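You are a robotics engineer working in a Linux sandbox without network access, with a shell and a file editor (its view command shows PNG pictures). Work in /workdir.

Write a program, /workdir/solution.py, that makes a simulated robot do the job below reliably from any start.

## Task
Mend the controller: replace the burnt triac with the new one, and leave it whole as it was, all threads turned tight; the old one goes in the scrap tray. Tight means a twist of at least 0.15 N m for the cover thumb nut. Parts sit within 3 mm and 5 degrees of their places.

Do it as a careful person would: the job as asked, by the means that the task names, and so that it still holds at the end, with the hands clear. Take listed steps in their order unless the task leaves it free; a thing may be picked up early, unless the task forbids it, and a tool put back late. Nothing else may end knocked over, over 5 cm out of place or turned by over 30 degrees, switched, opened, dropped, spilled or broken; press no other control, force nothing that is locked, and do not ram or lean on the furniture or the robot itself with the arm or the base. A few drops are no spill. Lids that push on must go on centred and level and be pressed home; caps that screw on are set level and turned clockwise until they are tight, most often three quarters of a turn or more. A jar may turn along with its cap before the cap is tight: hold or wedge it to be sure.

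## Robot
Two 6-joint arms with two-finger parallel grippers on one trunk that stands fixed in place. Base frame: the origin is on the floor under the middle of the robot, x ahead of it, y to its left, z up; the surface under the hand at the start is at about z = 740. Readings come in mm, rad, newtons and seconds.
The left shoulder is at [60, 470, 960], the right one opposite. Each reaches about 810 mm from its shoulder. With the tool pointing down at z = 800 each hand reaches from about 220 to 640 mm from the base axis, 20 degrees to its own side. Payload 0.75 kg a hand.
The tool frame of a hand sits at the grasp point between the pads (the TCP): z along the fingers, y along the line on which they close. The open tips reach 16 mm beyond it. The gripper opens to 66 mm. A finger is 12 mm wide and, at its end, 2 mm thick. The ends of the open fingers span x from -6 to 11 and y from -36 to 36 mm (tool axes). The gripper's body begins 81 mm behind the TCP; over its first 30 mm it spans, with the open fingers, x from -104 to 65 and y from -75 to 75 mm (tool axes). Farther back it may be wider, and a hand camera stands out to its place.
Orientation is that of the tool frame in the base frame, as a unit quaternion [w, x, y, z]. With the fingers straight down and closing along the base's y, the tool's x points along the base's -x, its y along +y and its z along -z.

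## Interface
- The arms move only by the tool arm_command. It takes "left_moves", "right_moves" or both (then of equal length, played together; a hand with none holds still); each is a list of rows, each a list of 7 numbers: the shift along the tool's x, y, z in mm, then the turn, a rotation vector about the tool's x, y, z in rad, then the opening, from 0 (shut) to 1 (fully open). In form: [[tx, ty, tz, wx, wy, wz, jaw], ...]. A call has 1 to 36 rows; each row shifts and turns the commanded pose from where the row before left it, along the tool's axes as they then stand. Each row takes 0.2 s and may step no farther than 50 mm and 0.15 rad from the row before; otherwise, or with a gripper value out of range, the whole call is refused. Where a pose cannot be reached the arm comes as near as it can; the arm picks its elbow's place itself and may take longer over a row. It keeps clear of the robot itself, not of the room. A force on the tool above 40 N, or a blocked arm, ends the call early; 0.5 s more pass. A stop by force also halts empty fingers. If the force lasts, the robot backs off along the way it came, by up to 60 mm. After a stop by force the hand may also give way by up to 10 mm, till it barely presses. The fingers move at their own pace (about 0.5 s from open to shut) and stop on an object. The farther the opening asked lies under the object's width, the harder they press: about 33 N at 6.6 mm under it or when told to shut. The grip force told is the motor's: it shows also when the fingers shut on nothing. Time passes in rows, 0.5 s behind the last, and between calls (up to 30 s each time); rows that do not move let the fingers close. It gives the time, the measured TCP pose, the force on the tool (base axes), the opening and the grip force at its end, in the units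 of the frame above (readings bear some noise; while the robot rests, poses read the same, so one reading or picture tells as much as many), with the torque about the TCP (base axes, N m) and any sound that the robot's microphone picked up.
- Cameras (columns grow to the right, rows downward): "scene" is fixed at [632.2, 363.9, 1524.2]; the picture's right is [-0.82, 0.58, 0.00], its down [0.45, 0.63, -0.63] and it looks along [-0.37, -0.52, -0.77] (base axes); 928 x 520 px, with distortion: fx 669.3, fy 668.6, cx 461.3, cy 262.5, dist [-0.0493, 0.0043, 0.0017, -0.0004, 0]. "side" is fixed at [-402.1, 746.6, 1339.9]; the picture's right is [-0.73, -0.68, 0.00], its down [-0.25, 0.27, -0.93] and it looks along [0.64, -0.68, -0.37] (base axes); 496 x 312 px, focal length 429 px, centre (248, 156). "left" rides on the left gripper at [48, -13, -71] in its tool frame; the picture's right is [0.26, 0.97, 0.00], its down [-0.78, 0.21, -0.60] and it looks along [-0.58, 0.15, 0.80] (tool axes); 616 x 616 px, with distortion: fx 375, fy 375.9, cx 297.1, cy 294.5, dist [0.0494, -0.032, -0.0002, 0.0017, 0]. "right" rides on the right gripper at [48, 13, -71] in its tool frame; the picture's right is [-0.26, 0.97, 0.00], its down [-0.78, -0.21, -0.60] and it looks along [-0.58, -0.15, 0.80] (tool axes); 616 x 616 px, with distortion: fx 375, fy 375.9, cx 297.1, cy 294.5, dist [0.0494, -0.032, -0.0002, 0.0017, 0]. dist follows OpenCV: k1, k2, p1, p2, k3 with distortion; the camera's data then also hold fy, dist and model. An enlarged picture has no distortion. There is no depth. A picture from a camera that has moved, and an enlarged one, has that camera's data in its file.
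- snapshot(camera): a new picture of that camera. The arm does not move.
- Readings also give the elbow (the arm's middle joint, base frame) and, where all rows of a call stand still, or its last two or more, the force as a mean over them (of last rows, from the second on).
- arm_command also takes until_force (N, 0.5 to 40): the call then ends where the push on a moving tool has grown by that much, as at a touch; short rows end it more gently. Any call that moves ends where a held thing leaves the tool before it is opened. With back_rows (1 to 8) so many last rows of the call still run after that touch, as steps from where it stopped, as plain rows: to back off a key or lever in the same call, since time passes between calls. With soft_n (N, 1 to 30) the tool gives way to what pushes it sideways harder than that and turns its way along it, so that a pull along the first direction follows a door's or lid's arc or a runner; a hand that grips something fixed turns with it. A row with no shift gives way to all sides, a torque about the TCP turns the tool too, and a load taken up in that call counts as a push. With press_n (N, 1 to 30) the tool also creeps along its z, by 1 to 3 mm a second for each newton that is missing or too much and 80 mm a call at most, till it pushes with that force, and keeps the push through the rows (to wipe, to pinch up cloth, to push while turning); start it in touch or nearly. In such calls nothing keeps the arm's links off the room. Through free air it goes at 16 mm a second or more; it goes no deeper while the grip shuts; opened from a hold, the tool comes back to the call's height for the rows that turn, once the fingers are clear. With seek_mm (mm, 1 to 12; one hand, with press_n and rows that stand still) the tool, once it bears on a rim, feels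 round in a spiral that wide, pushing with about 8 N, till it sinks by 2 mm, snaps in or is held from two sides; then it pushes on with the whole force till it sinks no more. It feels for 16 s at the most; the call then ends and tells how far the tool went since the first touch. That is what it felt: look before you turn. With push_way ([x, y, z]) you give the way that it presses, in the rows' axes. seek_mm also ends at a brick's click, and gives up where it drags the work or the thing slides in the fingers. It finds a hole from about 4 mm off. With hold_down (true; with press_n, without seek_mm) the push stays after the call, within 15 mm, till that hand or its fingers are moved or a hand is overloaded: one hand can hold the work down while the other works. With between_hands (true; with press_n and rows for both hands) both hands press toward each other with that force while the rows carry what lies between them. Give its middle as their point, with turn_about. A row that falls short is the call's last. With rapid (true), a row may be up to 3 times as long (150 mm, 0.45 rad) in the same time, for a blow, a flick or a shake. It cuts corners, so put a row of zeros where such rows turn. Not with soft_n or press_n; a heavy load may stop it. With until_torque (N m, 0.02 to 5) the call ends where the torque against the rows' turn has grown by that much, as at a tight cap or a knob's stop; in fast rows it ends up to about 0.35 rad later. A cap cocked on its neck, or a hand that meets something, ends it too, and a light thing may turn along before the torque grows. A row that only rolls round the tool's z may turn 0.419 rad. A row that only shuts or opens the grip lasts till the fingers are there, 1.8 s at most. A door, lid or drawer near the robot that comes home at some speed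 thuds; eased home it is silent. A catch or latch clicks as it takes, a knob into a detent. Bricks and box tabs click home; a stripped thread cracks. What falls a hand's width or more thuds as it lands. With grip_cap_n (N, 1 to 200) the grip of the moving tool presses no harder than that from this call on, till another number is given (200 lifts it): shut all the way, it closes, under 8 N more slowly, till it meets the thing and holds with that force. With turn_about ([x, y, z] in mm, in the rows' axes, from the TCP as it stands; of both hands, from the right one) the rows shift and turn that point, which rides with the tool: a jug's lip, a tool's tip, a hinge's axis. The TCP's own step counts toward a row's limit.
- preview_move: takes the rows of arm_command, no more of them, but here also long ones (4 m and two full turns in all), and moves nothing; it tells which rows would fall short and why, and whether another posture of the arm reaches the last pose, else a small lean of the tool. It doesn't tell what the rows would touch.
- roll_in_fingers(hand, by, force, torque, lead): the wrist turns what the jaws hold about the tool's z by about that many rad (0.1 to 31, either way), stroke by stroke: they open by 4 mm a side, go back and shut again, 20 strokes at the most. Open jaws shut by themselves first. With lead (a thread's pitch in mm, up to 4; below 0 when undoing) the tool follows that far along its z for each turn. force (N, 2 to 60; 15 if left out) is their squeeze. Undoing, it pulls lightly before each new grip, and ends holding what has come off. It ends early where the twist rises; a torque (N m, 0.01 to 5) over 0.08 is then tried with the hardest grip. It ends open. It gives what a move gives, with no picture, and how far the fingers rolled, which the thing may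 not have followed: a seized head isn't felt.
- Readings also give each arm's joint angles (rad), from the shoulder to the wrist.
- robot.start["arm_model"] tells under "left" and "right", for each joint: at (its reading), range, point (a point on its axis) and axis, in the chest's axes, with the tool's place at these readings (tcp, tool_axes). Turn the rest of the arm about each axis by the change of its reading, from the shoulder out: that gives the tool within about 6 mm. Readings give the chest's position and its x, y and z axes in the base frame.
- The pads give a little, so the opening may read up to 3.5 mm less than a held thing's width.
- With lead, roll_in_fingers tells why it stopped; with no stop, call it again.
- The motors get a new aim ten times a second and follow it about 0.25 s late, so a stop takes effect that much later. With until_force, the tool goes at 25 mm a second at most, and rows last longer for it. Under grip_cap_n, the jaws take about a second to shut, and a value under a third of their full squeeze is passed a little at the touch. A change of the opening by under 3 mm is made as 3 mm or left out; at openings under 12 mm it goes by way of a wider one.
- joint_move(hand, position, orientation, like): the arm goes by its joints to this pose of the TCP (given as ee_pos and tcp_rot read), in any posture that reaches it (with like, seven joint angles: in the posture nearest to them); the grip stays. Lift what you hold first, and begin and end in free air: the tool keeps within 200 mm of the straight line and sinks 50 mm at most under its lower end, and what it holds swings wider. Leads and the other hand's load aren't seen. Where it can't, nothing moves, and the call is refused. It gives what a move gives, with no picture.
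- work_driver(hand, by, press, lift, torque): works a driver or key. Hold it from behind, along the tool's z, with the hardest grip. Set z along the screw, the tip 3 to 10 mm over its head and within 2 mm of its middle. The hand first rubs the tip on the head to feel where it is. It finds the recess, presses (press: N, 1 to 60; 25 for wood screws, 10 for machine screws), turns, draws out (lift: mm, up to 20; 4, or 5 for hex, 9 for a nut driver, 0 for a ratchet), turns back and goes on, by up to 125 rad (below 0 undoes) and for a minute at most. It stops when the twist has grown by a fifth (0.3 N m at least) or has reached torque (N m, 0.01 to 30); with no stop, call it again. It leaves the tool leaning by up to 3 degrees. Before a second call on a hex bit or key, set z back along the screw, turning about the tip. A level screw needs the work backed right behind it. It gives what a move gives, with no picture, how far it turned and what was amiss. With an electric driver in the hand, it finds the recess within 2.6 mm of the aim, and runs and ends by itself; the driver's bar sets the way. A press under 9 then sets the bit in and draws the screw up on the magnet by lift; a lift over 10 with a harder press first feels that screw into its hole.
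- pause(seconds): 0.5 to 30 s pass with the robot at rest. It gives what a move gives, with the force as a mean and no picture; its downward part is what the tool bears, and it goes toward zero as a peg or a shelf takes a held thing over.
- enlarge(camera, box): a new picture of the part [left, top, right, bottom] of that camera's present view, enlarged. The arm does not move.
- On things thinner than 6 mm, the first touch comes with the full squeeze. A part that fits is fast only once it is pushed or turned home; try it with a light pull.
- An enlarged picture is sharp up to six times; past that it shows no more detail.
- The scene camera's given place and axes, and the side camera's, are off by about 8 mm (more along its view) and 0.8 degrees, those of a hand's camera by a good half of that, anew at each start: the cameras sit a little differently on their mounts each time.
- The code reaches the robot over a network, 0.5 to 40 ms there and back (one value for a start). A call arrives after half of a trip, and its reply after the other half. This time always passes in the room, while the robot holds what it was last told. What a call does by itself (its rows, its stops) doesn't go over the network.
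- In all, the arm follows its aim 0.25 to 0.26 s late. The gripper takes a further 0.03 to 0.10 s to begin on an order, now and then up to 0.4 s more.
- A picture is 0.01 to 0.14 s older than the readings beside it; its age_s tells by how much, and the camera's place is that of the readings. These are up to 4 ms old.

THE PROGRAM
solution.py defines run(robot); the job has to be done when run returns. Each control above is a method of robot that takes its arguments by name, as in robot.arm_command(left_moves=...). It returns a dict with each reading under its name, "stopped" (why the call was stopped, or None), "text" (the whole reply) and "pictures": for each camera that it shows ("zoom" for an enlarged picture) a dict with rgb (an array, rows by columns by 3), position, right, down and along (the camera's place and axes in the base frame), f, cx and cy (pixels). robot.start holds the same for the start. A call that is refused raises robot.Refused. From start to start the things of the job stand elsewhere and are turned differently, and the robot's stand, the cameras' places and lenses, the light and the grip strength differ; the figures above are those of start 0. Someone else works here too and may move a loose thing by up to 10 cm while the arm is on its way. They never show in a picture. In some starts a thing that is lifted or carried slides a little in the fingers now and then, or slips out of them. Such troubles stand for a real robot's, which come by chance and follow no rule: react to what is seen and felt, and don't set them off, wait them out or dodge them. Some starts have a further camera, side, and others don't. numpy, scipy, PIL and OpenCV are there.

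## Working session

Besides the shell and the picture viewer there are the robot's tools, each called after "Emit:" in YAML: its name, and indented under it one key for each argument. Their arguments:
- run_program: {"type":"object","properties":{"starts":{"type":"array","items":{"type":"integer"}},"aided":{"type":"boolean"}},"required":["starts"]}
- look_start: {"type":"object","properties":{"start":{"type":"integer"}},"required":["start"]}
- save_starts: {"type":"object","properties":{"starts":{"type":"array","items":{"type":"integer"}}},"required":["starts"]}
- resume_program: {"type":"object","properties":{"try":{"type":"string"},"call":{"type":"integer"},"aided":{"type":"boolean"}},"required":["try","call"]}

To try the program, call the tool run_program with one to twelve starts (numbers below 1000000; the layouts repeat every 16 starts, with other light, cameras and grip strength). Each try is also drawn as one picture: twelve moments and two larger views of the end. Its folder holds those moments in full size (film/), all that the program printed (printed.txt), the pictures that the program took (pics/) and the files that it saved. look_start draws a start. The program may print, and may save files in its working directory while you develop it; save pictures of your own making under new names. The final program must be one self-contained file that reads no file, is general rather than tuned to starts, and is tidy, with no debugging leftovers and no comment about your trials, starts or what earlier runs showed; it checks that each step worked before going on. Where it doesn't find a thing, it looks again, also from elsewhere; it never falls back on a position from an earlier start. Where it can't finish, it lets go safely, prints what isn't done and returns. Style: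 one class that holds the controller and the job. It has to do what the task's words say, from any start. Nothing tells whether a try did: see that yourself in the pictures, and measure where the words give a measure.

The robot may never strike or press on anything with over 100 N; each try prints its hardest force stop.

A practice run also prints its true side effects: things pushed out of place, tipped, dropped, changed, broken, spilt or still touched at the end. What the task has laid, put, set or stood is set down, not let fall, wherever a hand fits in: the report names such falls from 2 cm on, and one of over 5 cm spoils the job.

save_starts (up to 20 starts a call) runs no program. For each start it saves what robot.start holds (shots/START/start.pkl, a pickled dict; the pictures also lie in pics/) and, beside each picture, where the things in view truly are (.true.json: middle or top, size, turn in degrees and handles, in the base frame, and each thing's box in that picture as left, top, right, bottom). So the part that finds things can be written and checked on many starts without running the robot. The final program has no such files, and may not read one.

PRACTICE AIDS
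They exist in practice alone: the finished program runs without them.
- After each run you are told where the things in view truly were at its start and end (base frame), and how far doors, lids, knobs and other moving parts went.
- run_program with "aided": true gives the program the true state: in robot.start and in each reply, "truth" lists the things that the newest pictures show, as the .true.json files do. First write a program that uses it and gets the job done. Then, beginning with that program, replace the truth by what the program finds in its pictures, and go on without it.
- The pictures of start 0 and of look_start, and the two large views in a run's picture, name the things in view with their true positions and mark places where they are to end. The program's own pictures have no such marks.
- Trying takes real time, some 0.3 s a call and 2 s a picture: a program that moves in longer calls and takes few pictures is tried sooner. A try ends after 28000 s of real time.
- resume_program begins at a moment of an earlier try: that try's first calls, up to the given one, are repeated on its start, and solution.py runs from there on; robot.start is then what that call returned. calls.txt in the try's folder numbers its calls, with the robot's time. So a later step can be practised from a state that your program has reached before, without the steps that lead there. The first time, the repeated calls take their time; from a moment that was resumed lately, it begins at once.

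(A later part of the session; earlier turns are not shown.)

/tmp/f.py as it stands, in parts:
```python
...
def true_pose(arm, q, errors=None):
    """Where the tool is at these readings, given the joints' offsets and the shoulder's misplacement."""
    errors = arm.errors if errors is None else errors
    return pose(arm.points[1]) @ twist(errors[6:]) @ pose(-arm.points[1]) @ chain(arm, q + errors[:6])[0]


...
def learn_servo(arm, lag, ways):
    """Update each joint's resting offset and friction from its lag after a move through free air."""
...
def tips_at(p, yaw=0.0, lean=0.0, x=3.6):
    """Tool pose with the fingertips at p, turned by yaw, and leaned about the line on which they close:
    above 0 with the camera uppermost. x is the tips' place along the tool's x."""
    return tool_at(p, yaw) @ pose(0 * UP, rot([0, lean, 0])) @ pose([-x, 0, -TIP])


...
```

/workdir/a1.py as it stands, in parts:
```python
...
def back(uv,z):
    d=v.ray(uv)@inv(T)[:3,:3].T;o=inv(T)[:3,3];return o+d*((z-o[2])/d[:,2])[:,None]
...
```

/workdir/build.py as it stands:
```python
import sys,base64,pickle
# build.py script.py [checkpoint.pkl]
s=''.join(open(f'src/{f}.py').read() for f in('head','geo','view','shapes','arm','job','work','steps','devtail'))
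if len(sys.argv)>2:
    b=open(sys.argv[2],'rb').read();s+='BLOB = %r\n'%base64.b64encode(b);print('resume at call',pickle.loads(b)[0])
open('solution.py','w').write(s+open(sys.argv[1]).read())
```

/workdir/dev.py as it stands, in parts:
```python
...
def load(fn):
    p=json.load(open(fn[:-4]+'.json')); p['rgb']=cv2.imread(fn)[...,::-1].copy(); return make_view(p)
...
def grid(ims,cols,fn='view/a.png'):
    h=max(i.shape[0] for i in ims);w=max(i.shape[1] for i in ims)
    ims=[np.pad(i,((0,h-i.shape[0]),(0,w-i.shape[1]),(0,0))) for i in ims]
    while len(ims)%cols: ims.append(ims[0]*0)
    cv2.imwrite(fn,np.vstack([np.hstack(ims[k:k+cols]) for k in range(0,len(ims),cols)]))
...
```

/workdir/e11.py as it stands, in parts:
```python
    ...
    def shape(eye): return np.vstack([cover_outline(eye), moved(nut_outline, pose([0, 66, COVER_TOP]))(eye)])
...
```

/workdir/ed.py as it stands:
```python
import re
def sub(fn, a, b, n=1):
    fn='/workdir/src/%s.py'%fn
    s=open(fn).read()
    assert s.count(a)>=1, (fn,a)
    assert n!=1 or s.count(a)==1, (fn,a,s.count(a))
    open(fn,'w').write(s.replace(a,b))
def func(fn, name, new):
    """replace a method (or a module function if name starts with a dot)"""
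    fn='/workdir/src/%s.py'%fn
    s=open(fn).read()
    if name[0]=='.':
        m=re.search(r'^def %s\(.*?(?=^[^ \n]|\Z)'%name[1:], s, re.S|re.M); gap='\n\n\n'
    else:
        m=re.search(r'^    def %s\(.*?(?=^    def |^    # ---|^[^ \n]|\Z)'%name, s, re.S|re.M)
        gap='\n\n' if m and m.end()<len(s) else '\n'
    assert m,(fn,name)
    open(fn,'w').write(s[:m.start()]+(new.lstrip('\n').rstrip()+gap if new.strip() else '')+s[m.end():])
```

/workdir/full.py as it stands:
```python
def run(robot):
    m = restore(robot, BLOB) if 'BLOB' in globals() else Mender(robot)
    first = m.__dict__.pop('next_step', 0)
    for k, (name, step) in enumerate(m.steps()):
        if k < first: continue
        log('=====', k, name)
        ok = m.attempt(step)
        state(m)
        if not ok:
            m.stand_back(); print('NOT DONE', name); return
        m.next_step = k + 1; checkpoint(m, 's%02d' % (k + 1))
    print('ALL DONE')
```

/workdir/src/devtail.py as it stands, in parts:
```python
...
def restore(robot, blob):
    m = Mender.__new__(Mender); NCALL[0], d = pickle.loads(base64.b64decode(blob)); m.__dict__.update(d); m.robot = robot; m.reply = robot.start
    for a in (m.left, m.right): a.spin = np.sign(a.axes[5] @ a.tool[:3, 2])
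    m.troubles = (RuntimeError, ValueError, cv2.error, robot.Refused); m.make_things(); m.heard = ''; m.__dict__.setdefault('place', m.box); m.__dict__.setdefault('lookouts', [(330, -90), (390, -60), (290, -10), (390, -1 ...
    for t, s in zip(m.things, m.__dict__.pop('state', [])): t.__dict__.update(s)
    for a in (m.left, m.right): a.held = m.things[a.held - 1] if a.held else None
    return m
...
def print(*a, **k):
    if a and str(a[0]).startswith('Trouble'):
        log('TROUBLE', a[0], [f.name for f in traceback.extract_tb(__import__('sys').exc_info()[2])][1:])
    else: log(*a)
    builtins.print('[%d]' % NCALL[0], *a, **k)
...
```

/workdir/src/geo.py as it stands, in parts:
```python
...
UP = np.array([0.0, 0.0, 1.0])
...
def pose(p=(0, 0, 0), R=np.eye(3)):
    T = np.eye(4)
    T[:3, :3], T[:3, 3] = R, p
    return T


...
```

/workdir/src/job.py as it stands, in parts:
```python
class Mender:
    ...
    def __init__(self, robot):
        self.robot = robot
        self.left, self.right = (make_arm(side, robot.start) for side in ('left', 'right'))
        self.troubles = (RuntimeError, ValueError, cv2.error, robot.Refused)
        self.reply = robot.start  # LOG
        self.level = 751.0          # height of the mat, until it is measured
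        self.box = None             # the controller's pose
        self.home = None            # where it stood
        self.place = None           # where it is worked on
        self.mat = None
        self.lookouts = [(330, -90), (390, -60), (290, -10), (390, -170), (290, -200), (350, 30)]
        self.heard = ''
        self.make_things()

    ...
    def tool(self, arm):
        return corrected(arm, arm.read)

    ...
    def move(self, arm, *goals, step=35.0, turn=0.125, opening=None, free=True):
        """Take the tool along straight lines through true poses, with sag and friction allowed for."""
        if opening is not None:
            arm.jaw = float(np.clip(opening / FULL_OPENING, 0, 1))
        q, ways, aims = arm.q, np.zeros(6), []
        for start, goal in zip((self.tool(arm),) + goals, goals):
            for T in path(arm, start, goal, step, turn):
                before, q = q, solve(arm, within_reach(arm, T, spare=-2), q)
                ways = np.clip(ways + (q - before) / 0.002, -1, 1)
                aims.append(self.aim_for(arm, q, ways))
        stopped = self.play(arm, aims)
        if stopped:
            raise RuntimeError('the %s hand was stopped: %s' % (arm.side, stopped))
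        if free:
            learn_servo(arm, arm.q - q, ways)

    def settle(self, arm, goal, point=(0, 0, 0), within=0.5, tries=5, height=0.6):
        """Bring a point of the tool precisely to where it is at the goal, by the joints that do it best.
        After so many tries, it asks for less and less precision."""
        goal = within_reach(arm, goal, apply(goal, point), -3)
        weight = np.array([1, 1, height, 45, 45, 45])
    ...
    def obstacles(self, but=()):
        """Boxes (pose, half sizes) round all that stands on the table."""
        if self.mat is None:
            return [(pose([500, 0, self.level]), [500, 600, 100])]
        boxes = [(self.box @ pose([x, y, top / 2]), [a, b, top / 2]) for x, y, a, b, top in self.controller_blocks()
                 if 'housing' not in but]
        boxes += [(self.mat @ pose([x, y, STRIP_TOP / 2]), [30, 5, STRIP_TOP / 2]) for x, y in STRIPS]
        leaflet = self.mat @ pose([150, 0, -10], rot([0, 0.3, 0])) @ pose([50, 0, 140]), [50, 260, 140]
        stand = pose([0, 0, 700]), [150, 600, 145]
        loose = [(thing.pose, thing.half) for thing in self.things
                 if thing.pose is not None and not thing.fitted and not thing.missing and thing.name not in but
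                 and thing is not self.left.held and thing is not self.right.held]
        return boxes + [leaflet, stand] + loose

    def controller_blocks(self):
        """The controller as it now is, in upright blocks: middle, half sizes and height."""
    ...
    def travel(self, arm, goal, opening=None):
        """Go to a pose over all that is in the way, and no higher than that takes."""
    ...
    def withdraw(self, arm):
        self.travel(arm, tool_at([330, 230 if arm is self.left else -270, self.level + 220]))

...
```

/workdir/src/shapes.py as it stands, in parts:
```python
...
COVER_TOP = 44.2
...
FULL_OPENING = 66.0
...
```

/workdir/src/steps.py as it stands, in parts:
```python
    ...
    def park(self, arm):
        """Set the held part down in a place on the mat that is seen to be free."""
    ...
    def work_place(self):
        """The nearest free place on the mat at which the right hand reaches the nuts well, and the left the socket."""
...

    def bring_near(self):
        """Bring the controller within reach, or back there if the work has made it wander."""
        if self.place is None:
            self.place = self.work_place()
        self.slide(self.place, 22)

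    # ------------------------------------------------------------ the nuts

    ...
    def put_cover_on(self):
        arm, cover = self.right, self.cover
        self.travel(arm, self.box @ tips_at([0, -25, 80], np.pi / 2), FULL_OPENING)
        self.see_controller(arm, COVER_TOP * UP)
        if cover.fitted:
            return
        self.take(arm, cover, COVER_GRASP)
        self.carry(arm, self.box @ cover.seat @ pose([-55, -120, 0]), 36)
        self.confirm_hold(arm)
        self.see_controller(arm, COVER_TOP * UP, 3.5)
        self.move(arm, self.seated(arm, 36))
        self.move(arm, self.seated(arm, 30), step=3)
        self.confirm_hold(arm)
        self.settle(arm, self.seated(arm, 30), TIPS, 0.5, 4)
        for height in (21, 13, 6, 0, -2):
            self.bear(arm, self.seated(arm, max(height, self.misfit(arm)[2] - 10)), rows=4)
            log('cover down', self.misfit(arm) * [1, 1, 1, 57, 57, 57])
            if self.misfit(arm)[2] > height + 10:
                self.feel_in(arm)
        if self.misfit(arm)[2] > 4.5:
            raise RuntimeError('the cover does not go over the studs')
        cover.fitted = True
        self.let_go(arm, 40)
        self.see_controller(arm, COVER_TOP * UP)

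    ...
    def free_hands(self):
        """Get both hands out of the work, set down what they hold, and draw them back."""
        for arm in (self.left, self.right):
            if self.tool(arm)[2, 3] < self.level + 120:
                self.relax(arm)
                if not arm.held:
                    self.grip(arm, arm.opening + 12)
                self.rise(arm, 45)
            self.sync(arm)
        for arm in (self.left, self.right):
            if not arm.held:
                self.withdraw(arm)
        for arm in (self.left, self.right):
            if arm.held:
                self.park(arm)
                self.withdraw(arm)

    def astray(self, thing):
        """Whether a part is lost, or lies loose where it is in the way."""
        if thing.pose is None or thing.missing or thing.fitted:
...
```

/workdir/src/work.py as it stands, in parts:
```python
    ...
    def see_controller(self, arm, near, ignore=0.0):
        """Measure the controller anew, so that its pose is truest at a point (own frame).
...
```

Emit:
run_program:
  starts: [100,101,102,103,104,105,106,107,108,109,110,111]
  aided: false

```text
start 100: the program ran to its end; ended at 850 s after 623 calls; force stops 0; side effects: none; picture: runs/040_start100/film.png
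truly, at the start (base frame, mm): cream cover middle [444.0, -97.0, 790.0], turned -90.0 degrees; triac middle [333.0, 64.0, 759.0], turned 139.0 degrees; cover thumb nut middle [444.0, -31.0, 801.0], turned -90.0 degrees; cover thumb nut middle [444.0, -163.0, 801.0], turned -90.0 degrees; black controller knob middle [444.0, -123.0, 807.0], turned -90.0 degrees; scrap tray top [493.0, 51.0, 755.0], turned -171.0 degrees; scrap tray middle [493.0, 51.0, 760.0], turned -171.0 degrees; controller housing middle [444.0, -97.0, 781.0], turned -90.0 degrees; green project board middle [399.0, -97.0, 751.0], turned -90.0 degrees; controller leaflet middle [705.0, -77.0, 873.0], turned -87.0 degrees
truly, at the end (base frame, mm): cream cover middle [441.0, -105.0, 790.0], turned -90.0 degrees; triac middle [441.0, -75.0, 772.0], turned -90.0 degrees; cover thumb nut middle [441.0, -39.0, 801.0], turned -127.0 degrees; cover thumb nut middle [441.0, -171.0, 801.0], turned -69.0 degrees; black controller knob middle [441.0, -131.0, 807.0], turned -90.0 degrees; burnt triac middle [495.0, 50.0, 766.0], turned -92.0 degrees; scrap tray top [493.0, 51.0, 755.0], turned -171.0 degrees; controller housing middle [441.0, -105.0, 781.0], turned -90.0 degrees; green project board middle [400.0, -97.0, 751.0], turned -90.0 degrees; scrap tray middle [493.0, 51.0, 760.0], turned -171.0 degrees; blue t-shirt middle [603.0, 435.0, 786.0], its own corners (two of the hem, then the upper outer ends) [[560.0, 337.0, 742.0], [578.0, 368.0, 741.0], [642.0, 338.0, 770.0], [628.0, 339.0, 744.0]], the middle of its top edge [624.0, 493.0, 819.0], 12% lying open; controller leaflet middle [705.0, -77.0, 873.0], turned -87.0 degrees
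The triac is replaced, and the controller is whole again.

start 101: the program ran to its end; ended at 837 s after 636 calls; force stops 0; side effects: none; picture: runs/040_start101/film.png
truly, at the start (base frame, mm): cream cover middle [444.0, -47.0, 790.0], turned -90.0 degrees; triac middle [336.0, 100.0, 759.0], turned -79.0 degrees; cover thumb nut middle [444.0, 19.0, 801.0], turned -90.0 degrees; cover thumb nut middle [444.0, -113.0, 801.0], turned -90.0 degrees; black controller knob middle [444.0, -73.0, 807.0], turned -90.0 degrees; scrap tray top [427.0, 127.0, 755.0], turned -170.0 degrees; green project board middle [399.0, -47.0, 751.0], turned -90.0 degrees; controller housing middle [444.0, -47.0, 781.0], turned -90.0 degrees; scrap tray middle [427.0, 127.0, 760.0], turned -170.0 degrees
truly, at the end (base frame, mm): cream cover middle [440.0, -52.0, 790.0], turned -90.0 degrees; triac middle [440.0, -22.0, 772.0], turned -90.0 degrees; cover thumb nut middle [440.0, 14.0, 801.0], turned -93.0 degrees; cover thumb nut middle [441.0, -118.0, 801.0], turned -74.0 degrees; black controller knob middle [441.0, -78.0, 807.0], turned -103.0 degrees; burnt triac middle [427.0, 126.0, 766.0], turned -88.0 degrees; scrap tray top [427.0, 127.0, 755.0], turned -170.0 degrees; scrap tray middle [427.0, 127.0, 760.0], turned -170.0 degrees; controller housing middle [441.0, -52.0, 781.0], turned -89.0 degrees; green project board middle [399.0, -47.0, 751.0], turned -90.0 degrees; blue t-shirt middle [603.0, 484.0, 786.0], its own corners (two of the hem, then the upper outer ends) [[561.0, 386.0, 742.0], [579.0, 418.0, 741.0], [642.0, 387.0, 770.0], [629.0, 388.0, 744.0]], the middle of its top edge [624.0, 543.0, 819.0], 12% lying open
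The triac is replaced, and the controller is whole again.

start 102: the program ran to its end; ended at 816 s after 621 calls; force stops 0; side effects: none; picture: runs/040_start102/film.png
truly, at the start (base frame, mm): cream cover middle [394.0, -47.0, 790.0], turned -90.0 degrees; triac middle [307.0, 161.0, 759.0], turned 17.0 degrees; cover thumb nut middle [394.0, 19.0, 801.0], turned -90.0 degrees; cover thumb nut middle [394.0, -113.0, 801.0], turned -90.0 degrees; black controller knob middle [394.0, -73.0, 807.0], turned -90.0 degrees; scrap tray top [407.0, 110.0, 755.0], turned 165.0 degrees; controller housing middle [394.0, -47.0, 781.0], turned -90.0 degrees; green project board middle [349.0, -47.0, 751.0], turned -90.0 degrees; scrap tray middle [407.0, 110.0, 760.0], turned 165.0 degrees; controller leaflet middle [594.0, -52.0, 873.0], turned -88.0 degrees
truly, at the end (base frame, mm): cream cover middle [392.0, -53.0, 790.0], turned -90.0 degrees; triac middle [391.0, -23.0, 772.0], turned -90.0 degrees; cover thumb nut middle [391.0, 13.0, 801.0], turned -88.0 degrees; cover thumb nut middle [391.0, -119.0, 801.0], turned -84.0 degrees; black controller knob middle [391.0, -79.0, 807.0], turned -82.0 degrees; burnt triac middle [406.0, 108.0, 766.0], turned -87.0 degrees; scrap tray top [408.0, 110.0, 755.0], turned 165.0 degrees; scrap tray middle [408.0, 110.0, 760.0], turned 165.0 degrees; controller housing middle [391.0, -53.0, 781.0], turned -90.0 degrees; green project board middle [350.0, -47.0, 751.0], turned -90.0 degrees; controller leaflet middle [594.0, -52.0, 873.0], turned -88.0 degrees; blue t-shirt middle [553.0, 484.0, 786.0], its own corners (two of the hem, then the upper outer ends) [[511.0, 386.0, 742.0],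 [529.0, 418.0, 741.0], [592.0, 387.0, 770.0], [579.0, 388.0, 744.0]], the middle of its top edge [574.0, 543.0, 819.0], 12% lying open
The triac is replaced, and the controller is whole again.

start 103: the program ran to its end; ended at 868 s after 679 calls; force stops 0; side effects: none; picture: runs/040_start103/film.png
truly, at the start (base frame, mm): cream cover middle [444.0, -47.0, 790.0], turned -90.0 degrees; triac middle [292.0, 121.0, 759.0], turned -110.0 degrees; cover thumb nut middle [444.0, 19.0, 801.0], turned -90.0 degrees; cover thumb nut middle [444.0, -113.0, 801.0], turned -90.0 degrees; black controller knob middle [444.0, -73.0, 807.0], turned -90.0 degrees; scrap tray top [478.0, 117.0, 755.0], turned 125.0 degrees; controller housing middle [444.0, -47.0, 781.0], turned -90.0 degrees; green project board middle [399.0, -47.0, 751.0], turned -90.0 degrees; controller leaflet middle [668.0, -35.0, 873.0], turned -92.0 degrees; scrap tray middle [478.0, 117.0, 760.0], turned 125.0 degrees
truly, at the end (base frame, mm): cream cover middle [438.0, -51.0, 790.0], turned -89.0 degrees; triac middle [438.0, -21.0, 772.0], turned -90.0 degrees; cover thumb nut middle [438.0, 15.0, 801.0], turned -94.0 degrees; cover thumb nut middle [439.0, -117.0, 801.0], turned -68.0 degrees; black controller knob middle [439.0, -77.0, 807.0], turned -68.0 degrees; burnt triac middle [478.0, 116.0, 766.0], turned -88.0 degrees; scrap tray top [478.0, 117.0, 755.0], turned 125.0 degrees; scrap tray middle [478.0, 117.0, 760.0], turned 125.0 degrees; controller housing middle [439.0, -51.0, 781.0], turned -90.0 degrees; green project board middle [400.0, -46.0, 751.0], turned -90.0 degrees; blue t-shirt middle [603.0, 484.0, 786.0], its own corners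 (two of the hem, then the upper outer ends) [[561.0, 386.0, 742.0], [579.0, 418.0, 741.0], [642.0, 387.0, 770.0], [629.0, 388.0, 744.0]], the middle of its top edge [624.0, 543.0, 819.0], 12% lying open; controller leaflet middle [668.0, -35.0, 873.0], turned -92.0 degrees
Trouble: the knob is not where it was.
The triac is replaced, and the controller is whole again.

start 104: the program ran to its end; ended at 943 s after 752 calls; force stops 0; side effects: none; picture: runs/040_start104/film.png
truly, at the start (base frame, mm): cream cover middle [444.0, -97.0, 790.0], turned -90.0 degrees; triac middle [301.0, 94.0, 759.0], turned -178.0 degrees; cover thumb nut middle [444.0, -31.0, 801.0], turned -90.0 degrees; cover thumb nut middle [444.0, -163.0, 801.0], turned -90.0 degrees; black controller knob middle [444.0, -123.0, 807.0], turned -90.0 degrees; scrap tray top [407.0, 101.0, 755.0], turned 23.0 degrees; scrap tray middle [407.0, 101.0, 760.0], turned 23.0 degrees; controller housing middle [444.0, -97.0, 781.0], turned -90.0 degrees; green project board middle [399.0, -97.0, 751.0], turned -90.0 degrees; controller leaflet middle [722.0, -104.0, 873.0], turned -91.0 degrees
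truly, at the end (base frame, mm): cream cover middle [440.0, -101.0, 790.0], turned -90.0 degrees; triac middle [440.0, -71.0, 772.0], turned -90.0 degrees; cover thumb nut middle [440.0, -35.0, 801.0], turned -83.0 degrees; cover thumb nut middle [440.0, -167.0, 801.0], turned -66.0 degrees; black controller knob middle [440.0, -127.0, 807.0], turned -88.0 degrees; burnt triac middle [408.0, 100.0, 766.0], turned -96.0 degrees; scrap tray top [407.0, 101.0, 755.0], turned 23.0 degrees; scrap tray middle [407.0, 101.0, 760.0], turned 23.0 degrees; controller housing middle [440.0, -101.0, 781.0], turned -90.0 degrees; green project board middle [400.0, -96.0, 751.0], turned -90.0 degrees; blue t-shirt middle [603.0, 434.0, 786.0], its own corners (two of the hem, then the upper outer ends) [[561.0, 336.0, 742.0], [579.0, 368.0, 741.0], [642.0, 337.0, 770.0], [629.0, 338.0, 744.0]], the middle of its top edge [624.0, 493.0, 819.0], 12% lying open; controller leaflet middle [722.0, -104.0, 873.0], turned -91.0 degrees
Trouble: the right nut sits askew in the fingers.
Trouble: the right nut is not where it was.
The triac is replaced, and the controller is whole again.

start 105: the program ran to its end; ended at 794 s after 590 calls; force stops 0; side effects: none; picture: runs/040_start105/film.png
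truly, at the start (base frame, mm): cream cover middle [444.0, -97.0, 790.0], turned -90.0 degrees; triac middle [309.0, 38.0, 759.0], turned -66.0 degrees; cover thumb nut middle [444.0, -31.0, 801.0], turned -90.0 degrees; cover thumb nut middle [444.0, -163.0, 801.0], turned -90.0 degrees; black controller knob middle [444.0, -123.0, 807.0], turned -90.0 degrees; scrap tray top [394.0, 75.0, 755.0], turned -13.0 degrees; controller housing middle [444.0, -97.0, 781.0], turned -90.0 degrees; green project board middle [399.0, -97.0, 751.0], turned -90.0 degrees; scrap tray middle [394.0, 75.0, 760.0], turned -13.0 degrees; controller leaflet middle [727.0, -96.0, 873.0], turned -91.0 degrees
truly, at the end (base frame, mm): cream cover middle [440.0, -102.0, 790.0], turned -89.0 degrees; triac middle [439.0, -72.0, 772.0], turned -89.0 degrees; cover thumb nut middle [439.0, -36.0, 801.0], turned -93.0 degrees; cover thumb nut middle [440.0, -168.0, 801.0], turned -89.0 degrees; black controller knob middle [440.0, -128.0, 807.0], turned -89.0 degrees; burnt triac middle [394.0, 74.0, 766.0], turned -91.0 degrees; scrap tray top [394.0, 75.0, 755.0], turned -13.0 degrees; scrap tray middle [394.0, 75.0, 760.0], turned -13.0 degrees; controller housing middle [440.0, -102.0, 781.0], turned -89.0 degrees; green project board middle [400.0, -96.0, 751.0], turned -90.0 degrees
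The triac is replaced, and the controller is whole again.

start 106: the program ran to its end; ended at 807 s after 614 calls; force stops 0; side effects: none; picture: runs/040_start106/film.png
truly, at the start (base frame, mm): cream cover middle [444.0, -97.0, 790.0], turned -90.0 degrees; triac middle [354.0, 81.0, 759.0], turned 124.0 degrees; cover thumb nut middle [444.0, -31.0, 801.0], turned -90.0 degrees; cover thumb nut middle [444.0, -163.0, 801.0], turned -90.0 degrees; black controller knob middle [444.0, -123.0, 807.0], turned -90.0 degrees; scrap tray top [449.0, 108.0, 755.0], turned -90.0 degrees; scrap tray middle [449.0, 108.0, 760.0], turned -90.0 degrees; controller housing middle [444.0, -97.0, 781.0], turned -90.0 degrees; green project board middle [399.0, -97.0, 751.0], turned -90.0 degrees
truly, at the end (base frame, mm): cream cover middle [441.0, -99.0, 790.0], turned -89.0 degrees; triac middle [440.0, -69.0, 772.0], turned -90.0 degrees; cover thumb nut middle [440.0, -33.0, 801.0], turned -69.0 degrees; cover thumb nut middle [441.0, -165.0, 801.0], turned -66.0 degrees; black controller knob middle [441.0, -125.0, 807.0], turned -89.0 degrees; burnt triac middle [450.0, 107.0, 766.0], turned -87.0 degrees; scrap tray top [449.0, 108.0, 755.0], turned -90.0 degrees; scrap tray middle [449.0, 108.0, 760.0], turned -90.0 degrees; controller housing middle [440.0, -99.0, 781.0], turned -89.0 degrees; green project board middle [400.0, -96.0, 751.0], turned -90.0 degrees; blue t-shirt middle [603.0, 434.0, 786.0], its own corners (two of the hem, then the upper outer ends) [[561.0, 336.0, 742.0], [579.0, 368.0, 741.0], [642.0, 337.0, 770.0], [629.0, 338.0, 744.0]], the middle of its top edge [624.0, 493.0, 819.0], 12% lying open; controller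 leaflet middle [711.0, -108.0, 873.0], turned -84.0 degrees
The triac is replaced, and the controller is whole again.

start 107: the program ran to its end; ended at 847 s after 669 calls; force stops 6, the hardest at 50 N; side effects: mend box was pushed out of place; picture: runs/040_start107/film.png
truly, at the start (base frame, mm): cream cover middle [444.0, -47.0, 790.0], turned -90.0 degrees; triac middle [307.0, 110.0, 759.0], turned -100.0 degrees; cover thumb nut middle [444.0, 19.0, 801.0], turned -90.0 degrees; cover thumb nut middle [444.0, -113.0, 801.0], turned -90.0 degrees; black controller knob middle [444.0, -73.0, 807.0], turned -90.0 degrees; scrap tray top [449.0, 158.0, 755.0], turned -90.0 degrees; scrap tray middle [449.0, 158.0, 760.0], turned -90.0 degrees; controller housing middle [444.0, -47.0, 781.0], turned -90.0 degrees; green project board middle [399.0, -47.0, 751.0], turned -90.0 degrees; controller leaflet middle [691.0, -39.0, 873.0], turned -80.0 degrees; blue t-shirt middle [603.0, 485.0, 786.0], its own corners (two of the hem, then the upper outer ends) [[560.0, 387.0, 742.0], [578.0, 418.0, 741.0], [642.0, 388.0, 770.0], [628.0, 389.0, 744.0]], the middle of its top edge [624.0, 543.0, 819.0], 12% lying open
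truly, at the end (base frame, mm): cream cover middle [389.0, -85.0, 790.0], turned -103.0 degrees; triac middle [396.0, -57.0, 772.0], turned -103.0 degrees; cover thumb nut middle [403.0, -22.0, 801.0], turned -61.0 degrees; cover thumb nut middle [375.0, -151.0, 801.0], turned -79.0 degrees; black controller knob middle [320.0, -185.0, 760.0], turned 9.0 degrees; burnt triac middle [450.0, 158.0, 766.0], turned -91.0 degrees; scrap tray top [449.0, 159.0, 755.0], turned -90.0 degrees; controller housing middle [389.0, -86.0, 781.0], turned -102.0 degrees; green project board middle [400.0, -45.0, 751.0], turned -90.0 degrees; scrap tray middle [449.0, 159.0, 760.0], turned -90.0 degrees; controller leaflet middle [691.0, -39.0, 873.0], turned -80.0 degrees; blue t-shirt middle [603.0, 485.0, 786.0], its own corners (two of the hem, then the upper outer ends) [[560.0, 387.0, 742.0], [578.0, 418.0, 741.0], [642.0, 388.0, 770.0], [628.0, 389.0, 744.0]], the middle of its top edge [624.0, 543.0, 819.0], 12% lying open
Trouble: the controller is not where it was.
Trouble: the right hand was stopped: stopped in row 6 (right hand): the force on the tool passed its limit at 49 N (the readings are from after the stop); the commanded pose is now the measured one.
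Trouble: the right hand was stopped: stopped in row 1 (right hand): the force on the tool passed its limit at 43 N (the readings are from after the stop); the commanded pose is now the measured one.
Trouble: the right hand was stopped: stopped in row 1 (right hand): the force on the tool passed its limit at 49 N (the readings are from after the stop); the commanded pose is now the measured one.
Trouble: the right hand was stopped: stopped in row 1 (right hand): the force on the tool passed its limit at 50 N (the readings are from after the stop); the commanded pose is now the measured one.
Trouble: the right hand was stopped: stopped in row 2 (right hand): the force on the tool passed its limit at 43 N (the readings are from after the stop); the commanded pose is now the measured one.
Not done: push the knob on; put the controller back.

start 108: the program ran to its end; ended at 894 s after 674 calls; force stops 0; side effects: none; picture: runs/040_start108/film.png
truly, at the start (base frame, mm): cream cover middle [444.0, -47.0, 790.0], turned -90.0 degrees; triac middle [304.0, 71.0, 759.0], turned -17.0 degrees; cover thumb nut middle [444.0, 19.0, 801.0], turned -90.0 degrees; cover thumb nut middle [444.0, -113.0, 801.0], turned -90.0 degrees; black controller knob middle [444.0, -73.0, 807.0], turned -90.0 degrees; scrap tray top [429.0, 139.0, 755.0], turned -85.0 degrees; green project board middle [399.0, -47.0, 751.0], turned -90.0 degrees; controller housing middle [444.0, -47.0, 781.0], turned -90.0 degrees; scrap tray middle [429.0, 139.0, 760.0], turned -85.0 degrees; controller leaflet middle [731.0, -40.0, 873.0], turned -95.0 degrees
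truly, at the end (base frame, mm): cream cover middle [441.0, -47.0, 790.0], turned -90.0 degrees; triac middle [441.0, -18.0, 772.0], turned -90.0 degrees; cover thumb nut middle [440.0, 18.0, 801.0], turned -125.0 degrees; cover thumb nut middle [441.0, -114.0, 801.0], turned -87.0 degrees; black controller knob middle [441.0, -74.0, 807.0], turned -89.0 degrees; burnt triac middle [428.0, 138.0, 766.0], turned -84.0 degrees; scrap tray top [429.0, 139.0, 755.0], turned -85.0 degrees; scrap tray middle [429.0, 139.0, 760.0], turned -85.0 degrees; controller housing middle [441.0, -48.0, 781.0], turned -90.0 degrees; green project board middle [400.0, -46.0, 751.0], turned -90.0 degrees; blue t-shirt middle [603.0, 484.0, 786.0], its own corners (two of the hem, then the upper outer ends) [[561.0, 386.0, 742.0], [579.0, 418.0, 741.0], [642.0, 387.0, 770.0], [629.0, 388.0, 744.0]], the middle of its top edge [624.0, 543.0, 819.0], 12% lying open
Trouble: the right nut has slipped out of the fingers.
The triac is replaced, and the controller is whole again.

start 109: the program ran to its end; ended at 895 s after 678 calls; force stops 0; side effects: none; picture: runs/040_start109/film.png
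truly, at the start (base frame, mm): cream cover middle [444.0, -97.0, 790.0], turned -90.0 degrees; triac middle [299.0, 47.0, 759.0], turned 54.0 degrees; cover thumb nut middle [444.0, -31.0, 801.0], turned -90.0 degrees; cover thumb nut middle [444.0, -163.0, 801.0], turned -90.0 degrees; black controller knob middle [444.0, -123.0, 807.0], turned -90.0 degrees; scrap tray top [435.0, 87.0, 755.0], turned -4.0 degrees; scrap tray middle [435.0, 87.0, 760.0], turned -4.0 degrees; controller housing middle [444.0, -97.0, 781.0], turned -90.0 degrees; green project board middle [399.0, -97.0, 751.0], turned -90.0 degrees; controller leaflet middle [693.0, -85.0, 873.0], turned -91.0 degrees
truly, at the end (base frame, mm): cream cover middle [440.0, -100.0, 790.0], turned -89.0 degrees; triac middle [440.0, -71.0, 772.0], turned -89.0 degrees; cover thumb nut middle [439.0, -35.0, 801.0], turned -65.0 degrees; cover thumb nut middle [441.0, -167.0, 801.0], turned -65.0 degrees; black controller knob middle [441.0, -127.0, 807.0], turned -88.0 degrees; burnt triac middle [436.0, 87.0, 766.0], turned -89.0 degrees; scrap tray top [435.0, 87.0, 755.0], turned -4.0 degrees; scrap tray middle [435.0, 87.0, 760.0], turned -4.0 degrees; controller housing middle [440.0, -101.0, 781.0], turned -89.0 degrees; green project board middle [400.0, -96.0, 751.0], turned -90.0 degrees; blue t-shirt middle [603.0, 434.0, 786.0], its own corners (two of the hem, then the upper outer ends) [[561.0, 336.0, 742.0], [579.0, 368.0, 741.0], [642.0, 337.0, 770.0], [629.0, 338.0, 744.0]], the middle of its top edge [624.0, 493.0, 819.0], 12% lying open; controller leaflet middle [693.0, -85.0, 873.0], turned -91.0 degrees
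Trouble: the right nut is not where it was.
The triac is replaced, and the controller is whole again.

start 110: the program ran to its end; ended at 856 s after 664 calls; force stops 0; side effects: none; picture: runs/040_start110/film.png
truly, at the start (base frame, mm): cream cover middle [444.0, -97.0, 790.0], turned -90.0 degrees; triac middle [301.0, 50.0, 759.0], turned 62.0 degrees; cover thumb nut middle [444.0, -31.0, 801.0], turned -90.0 degrees; cover thumb nut middle [444.0, -163.0, 801.0], turned -90.0 degrees; black controller knob middle [444.0, -123.0, 807.0], turned -90.0 degrees; scrap tray top [404.0, 120.0, 755.0], turned -109.0 degrees; scrap tray middle [404.0, 120.0, 760.0], turned -109.0 degrees; controller housing middle [444.0, -97.0, 781.0], turned -90.0 degrees; green project board middle [399.0, -97.0, 751.0], turned -90.0 degrees; controller leaflet middle [642.0, -105.0, 873.0], turned -92.0 degrees
truly, at the end (base frame, mm): cream cover middle [441.0, -101.0, 790.0], turned -90.0 degrees; triac middle [441.0, -72.0, 772.0], turned -90.0 degrees; cover thumb nut middle [441.0, -36.0, 801.0], turned 22.0 degrees; cover thumb nut middle [441.0, -168.0, 801.0], turned -67.0 degrees; black controller knob middle [441.0, -128.0, 807.0], turned -89.0 degrees; burnt triac middle [402.0, 120.0, 766.0], turned -92.0 degrees; scrap tray top [404.0, 120.0, 755.0], turned -109.0 degrees; scrap tray middle [404.0, 120.0, 760.0], turned -109.0 degrees; controller housing middle [441.0, -102.0, 781.0], turned -90.0 degrees; green project board middle [400.0, -96.0, 751.0], turned -90.0 degrees; controller leaflet middle [642.0, -105.0, 873.0], turned -92.0 degrees
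Trouble: the left nut has slipped out of the fingers.
The triac is replaced, and the controller is whole again.

start 111: the program ran to its end; ended at 856 s after 647 calls; force stops 0; side effects: none; picture: runs/040_start111/film.png
truly, at the start (base frame, mm): cream cover middle [444.0, -97.0, 790.0], turned -90.0 degrees; triac middle [368.0, 115.0, 759.0], turned -41.0 degrees; cover thumb nut middle [444.0, -31.0, 801.0], turned -90.0 degrees; cover thumb nut middle [444.0, -163.0, 801.0], turned -90.0 degrees; black controller knob middle [444.0, -123.0, 807.0], turned -90.0 degrees; scrap tray top [449.0, 108.0, 755.0], turned -90.0 degrees; scrap tray middle [449.0, 108.0, 760.0], turned -90.0 degrees; controller housing middle [444.0, -97.0, 781.0], turned -90.0 degrees; green project board middle [399.0, -97.0, 751.0], turned -90.0 degrees; controller leaflet middle [685.0, -108.0, 873.0], turned -88.0 degrees
truly, at the end (base frame, mm): cream cover middle [440.0, -102.0, 790.0], turned -89.0 degrees; triac middle [439.0, -72.0, 772.0], turned -90.0 degrees; cover thumb nut middle [439.0, -36.0, 801.0], turned -105.0 degrees; cover thumb nut middle [440.0, -168.0, 801.0], turned -76.0 degrees; black controller knob middle [440.0, -128.0, 807.0], turned -89.0 degrees; burnt triac middle [451.0, 109.0, 766.0], turned -90.0 degrees; scrap tray top [449.0, 108.0, 755.0], turned -90.0 degrees; scrap tray middle [449.0, 108.0, 760.0], turned -90.0 degrees; controller housing middle [439.0, -102.0, 781.0], turned -89.0 degrees; green project board middle [400.0, -96.0, 751.0], turned -90.0 degrees; blue t-shirt middle [603.0, 435.0, 786.0], its own corners (two of the hem, then the upper outer ends) [[560.0, 337.0, 742.0], [578.0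, 368.0, 741.0], [642.0, 338.0, 770.0], [628.0, 339.0, 744.0]], the middle of its top edge [624.0, 493.0, 819.0], 12% lying open; controller leaflet middle [685.0, -108.0, 873.0], turned -88.0 degrees
Trouble: the knob is not where it was.
The triac is replaced, and the controller is whole again.
```

View /workdir/runs/040_start107/film.png

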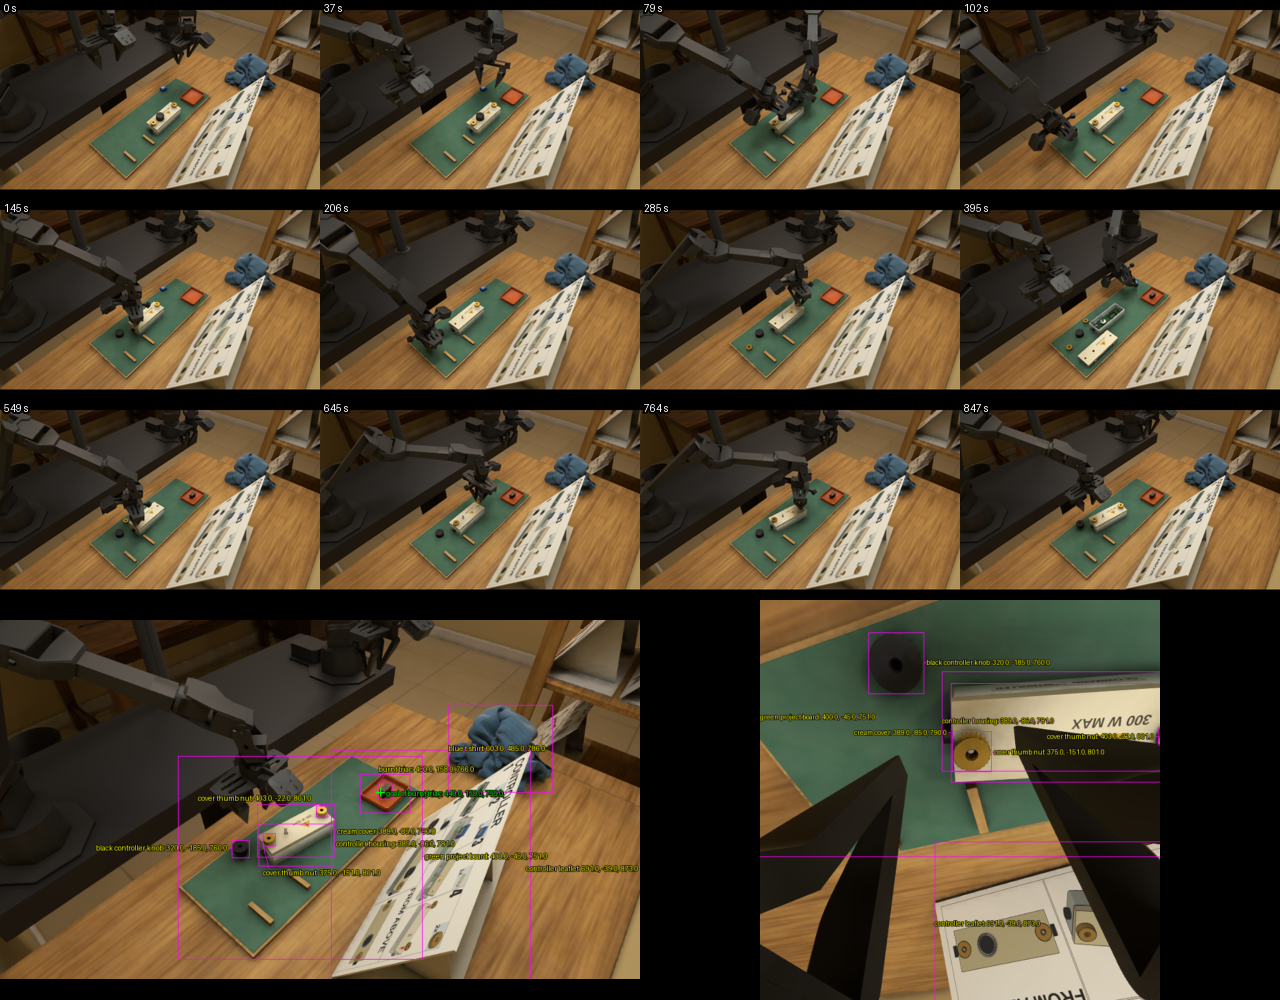

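```bash
cd /workdir; ls runs/040_start107 runs/040_start107/film; tail -75 runs/040_start107/calls.txt | tr '\n' ';' | cut -c1-3000; echo; ls runs/040_start107/pics | grep png | sort -n | tail -30 | tr '\n' ' '
```

```text
runs/040_start107:
calls.txt
film
film.png
pics
printed.txt
solution.py

runs/040_start107/film:
00_0s.png
01_37s.png
02_79s.png
03_102s.png
04_145s.png
05_206s.png
06_285s.png
07_395s.png
08_549s.png
09_645s.png
10_764s.png
11_847s.png
595 780.5 s arm_command;596 781.5 s arm_command;597 782.6 s arm_command;598 783.3 s arm_command;599 784.1 s arm_command;600 784.8 s arm_command;601 785.5 s arm_command;602 786.2 s arm_command;603 787.0 s arm_command;604 787.7 s arm_command;605 788.4 s arm_command;606 789.2 s arm_command;607 789.9 s arm_command;608 790.6 s arm_command;609 791.6 s arm_command;610 792.5 s arm_command;611 793.6 s arm_command;612 795.8 s arm_command;613 795.9 s enlarge;614 796.7 s arm_command;615 797.8 s arm_command;616 798.7 s arm_command;617 799.7 s arm_command;618 800.6 s arm_command;619 802.0 s arm_command;620 803.0 s arm_command;621 804.8 s arm_command;622 804.8 s enlarge;623 804.9 s snapshot;624 806.1 s arm_command;625 807.4 s arm_command;626 808.2 s arm_command;627 809.6 s arm_command;628 809.6 s snapshot;629 810.6 s arm_command;630 810.6 s enlarge;631 812.4 s arm_command;632 813.3 s arm_command;633 814.7 s arm_command;634 815.4 s joint_move;635 816.2 s arm_command;636 817.2 s arm_command;637 817.2 s snapshot;638 818.3 s arm_command;639 819.2 s arm_command;640 820.6 s arm_command;641 821.4 s joint_move;642 822.1 s arm_command;643 823.1 s arm_command;644 823.1 s snapshot;645 824.2 s arm_command;646 825.1 s arm_command;647 826.4 s arm_command;648 827.2 s joint_move;649 827.9 s arm_command;650 828.9 s arm_command;651 828.9 s snapshot;652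 829.9 s arm_command;653 830.8 s arm_command;654 832.2 s arm_command;655 832.9 s joint_move;656 833.7 s arm_command;657 835.3 s arm_command;658 836.2 s arm_command;659 837.6 s arm_command;660 838.4 s joint_move;661 839.1 s arm_command;662 840.1 s arm_command;663 840.1 s snapshot;664 841.0 s arm_command;665 841.9 s arm_command;666 843.6 s arm_command;667 844.8 s arm_command;668 845.5 s arm_command;669 847.2 s arm_command;

465_zoom.png 471_zoom.png 479_zoom.png 487_zoom.png 498_zoom.png 517_zoom.png 541_zoom.png 556_zoom.png 557_right.png 559_zoom.png 560_right.png 567_right.png 570_right.png 575_zoom.png 582_zoom.png 590_zoom.png 596_zoom.png 606_zoom.png 615_zoom.png 624_zoom.png 643_zoom.png 665_zoom.png 675_zoom.png 676_right.png 681_right.png 683_zoom.png 690_right.png 697_right.png 704_right.png 716_right.png 
```

```bash
cd /workdir; cat > pf.py <<'EOF'
# pf.py cols scale files...
from dev import *
cols,sc=int(sys.argv[1]),float(sys.argv[2]); ims=[]
for f in sys.argv[3:]:
    im=cv2.imread(f); im=cv2.resize(im,(int(616*sc),int(616*sc*im.shape[0]/im.shape[1])),interpolation=cv2.INTER_AREA)
    cv2.putText(im,f.split('/')[-1],(4,14),0,0.5,(0,255,255),1); ims.append(im)
grid(ims,cols)
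EOF
P=runs/040_start107/pics; python3 pf.py 4 0.6 $P/665_zoom.png $P/675_zoom.png $P/676_right.png $P/681_right.png $P/683_zoom.png $P/690_right.png $P/697_right.png $P/716_right.png; for f in 665_zoom 675_zoom 676_right 681_right 683_zoom 690_right 697_right 716_right; do python3 -c "
import json;j=json.load(open('$P/$f.json'));print('$f',j['position'],j['along'],j['right'])"; done
```

```text
665_zoom [306.2, -203.3, 879.3] [0.6196, -0.156, -0.7693] [0.2305, 0.9731, -0.0116]
675_zoom [358.0, -97.5, 920.5] [0.6278, -0.136, -0.7664] [0.2074, 0.9782, -0.0037]
676_right [358.5, -97.0, 920.5] [0.6276, -0.1364, -0.7666] [0.2075, 0.9782, -0.0042]
681_right [304.8, -138.9, 883.2] [0.6282, -0.135, -0.7662] [0.2304, 0.973, 0.0174]
683_zoom [297.2, -139.4, 874.3] [0.6497, -0.1212, -0.7505] [0.2475, 0.9672, 0.058]
690_right [301.7, -140.7, 877.0] [0.6186, -0.1435, -0.7724] [0.2254, 0.9742, -0.0003]
697_right [299.9, -141.6, 876.8] [0.6196, -0.1384, -0.7727] [0.2252, 0.9743, 0.0061]
716_right [299.8, -142.4, 876.9] [0.6134, -0.1458, -0.7761] [0.2279, 0.9737, -0.003]
```

View /workdir/view/a.png

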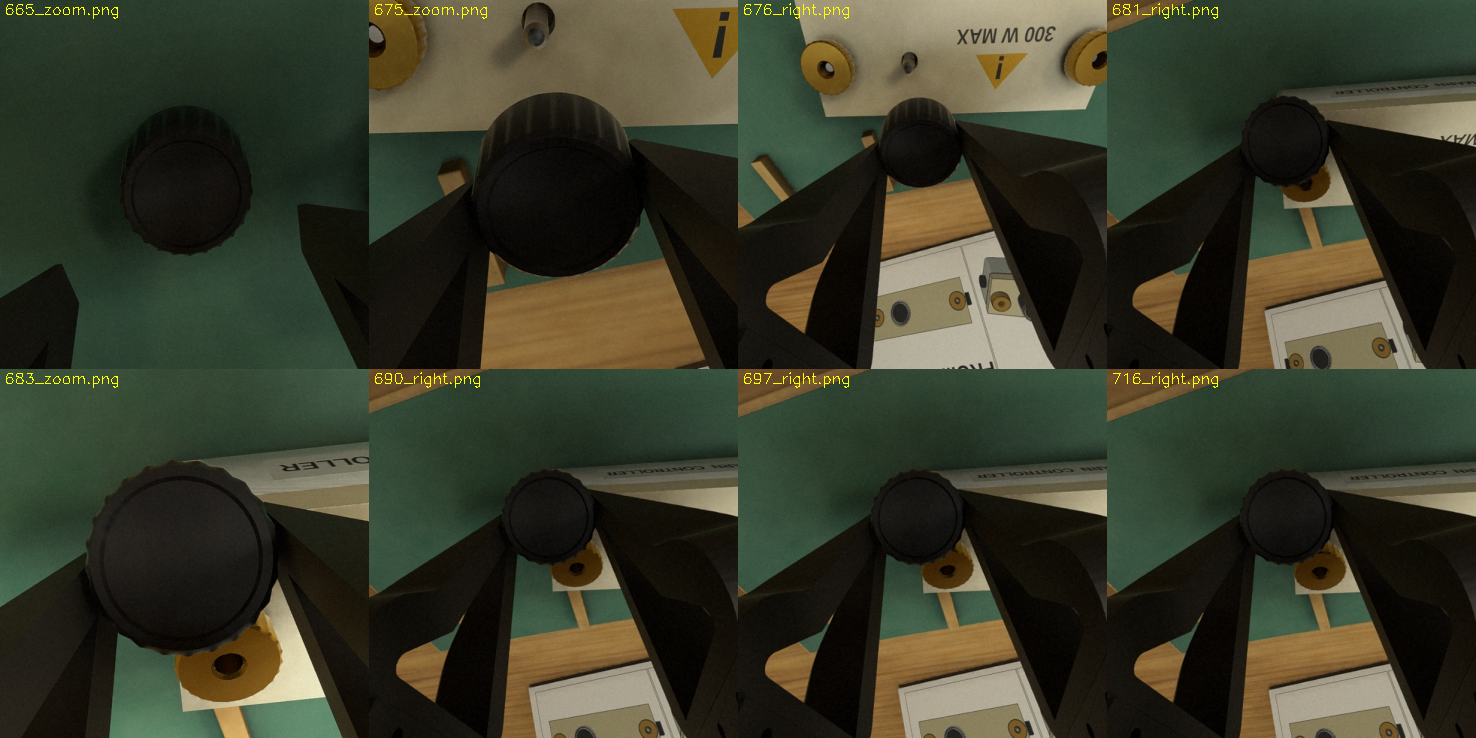

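```bash
cd /workdir; cat > e34.py <<'EOF'
from ed import *
sub('job','''        self.home = None            # where it stood
''','''        self.margin = 0.0           # how far off that pose may be
        self.home = None            # where it stood
''')
sub('job','''        boxes = [(self.box @ pose([x, y, top / 2]), [a, b, top / 2]) for x, y, a, b, top in self.controller_blocks()
                 if 'housing' not in but]
''','''        boxes = [(self.box @ pose([x, y, top / 2]), [a + self.margin, b + self.margin, top / 2])
                 for x, y, a, b, top in self.controller_blocks() if 'housing' not in but]
''')
sub('job','''        if free:
            learn_servo(arm, arm.q - q, ways)
''','''        if free:
            short = np.linalg.norm((self.tool(arm) - true_pose(arm, q))[:3, 3])
            if short > 6: log('short', short, (self.tool(arm) - true_pose(arm, q))[:3, 3], [f.name for f in traceback.extract_stack()][-4:])
            if short > 30:
                raise RuntimeError('the %s hand is held up' % arm.side)
            learn_servo(arm, arm.q - q, ways)
''')
sub('steps','''    def bring_near(self):
''','''    def look_over(self):
        """Measure the controller from over its middle."""
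        self.travel(self.right, self.box @ tips_at([0, -25, 80], np.pi / 2), FULL_OPENING)
        self.see_controller(self.right, COVER_TOP * UP)

    def bring_near(self):
''')
sub('steps','''            self.place = self.work_place()
''','''            self.place = self.work_place()
        else:
            self.look_over()
''')
sub('steps','''        self.travel(arm, self.box @ tips_at([0, -25, 80], np.pi / 2), FULL_OPENING)
        self.see_controller(arm, COVER_TOP * UP)
        if cover.fitted:''','''        self.look_over()
        if cover.fitted:''')
sub('steps','''        """Get both hands out of the work, set down what they hold, and draw them back."""
''','''        """Get both hands out of the work, set down what they hold well clear of it, and draw them back."""
        self.margin = 30.0
''')
sub('steps','''                self.park(arm)
                self.withdraw(arm)

''','''                self.park(arm)
                self.withdraw(arm)
        self.margin = 0.0

''')
sub('devtail',"m.heard = '';","m.heard = ''; m.margin = 0.0;")
EOF
python3 e34.py; python3 build.py full.py
```

```text
(no output)
```

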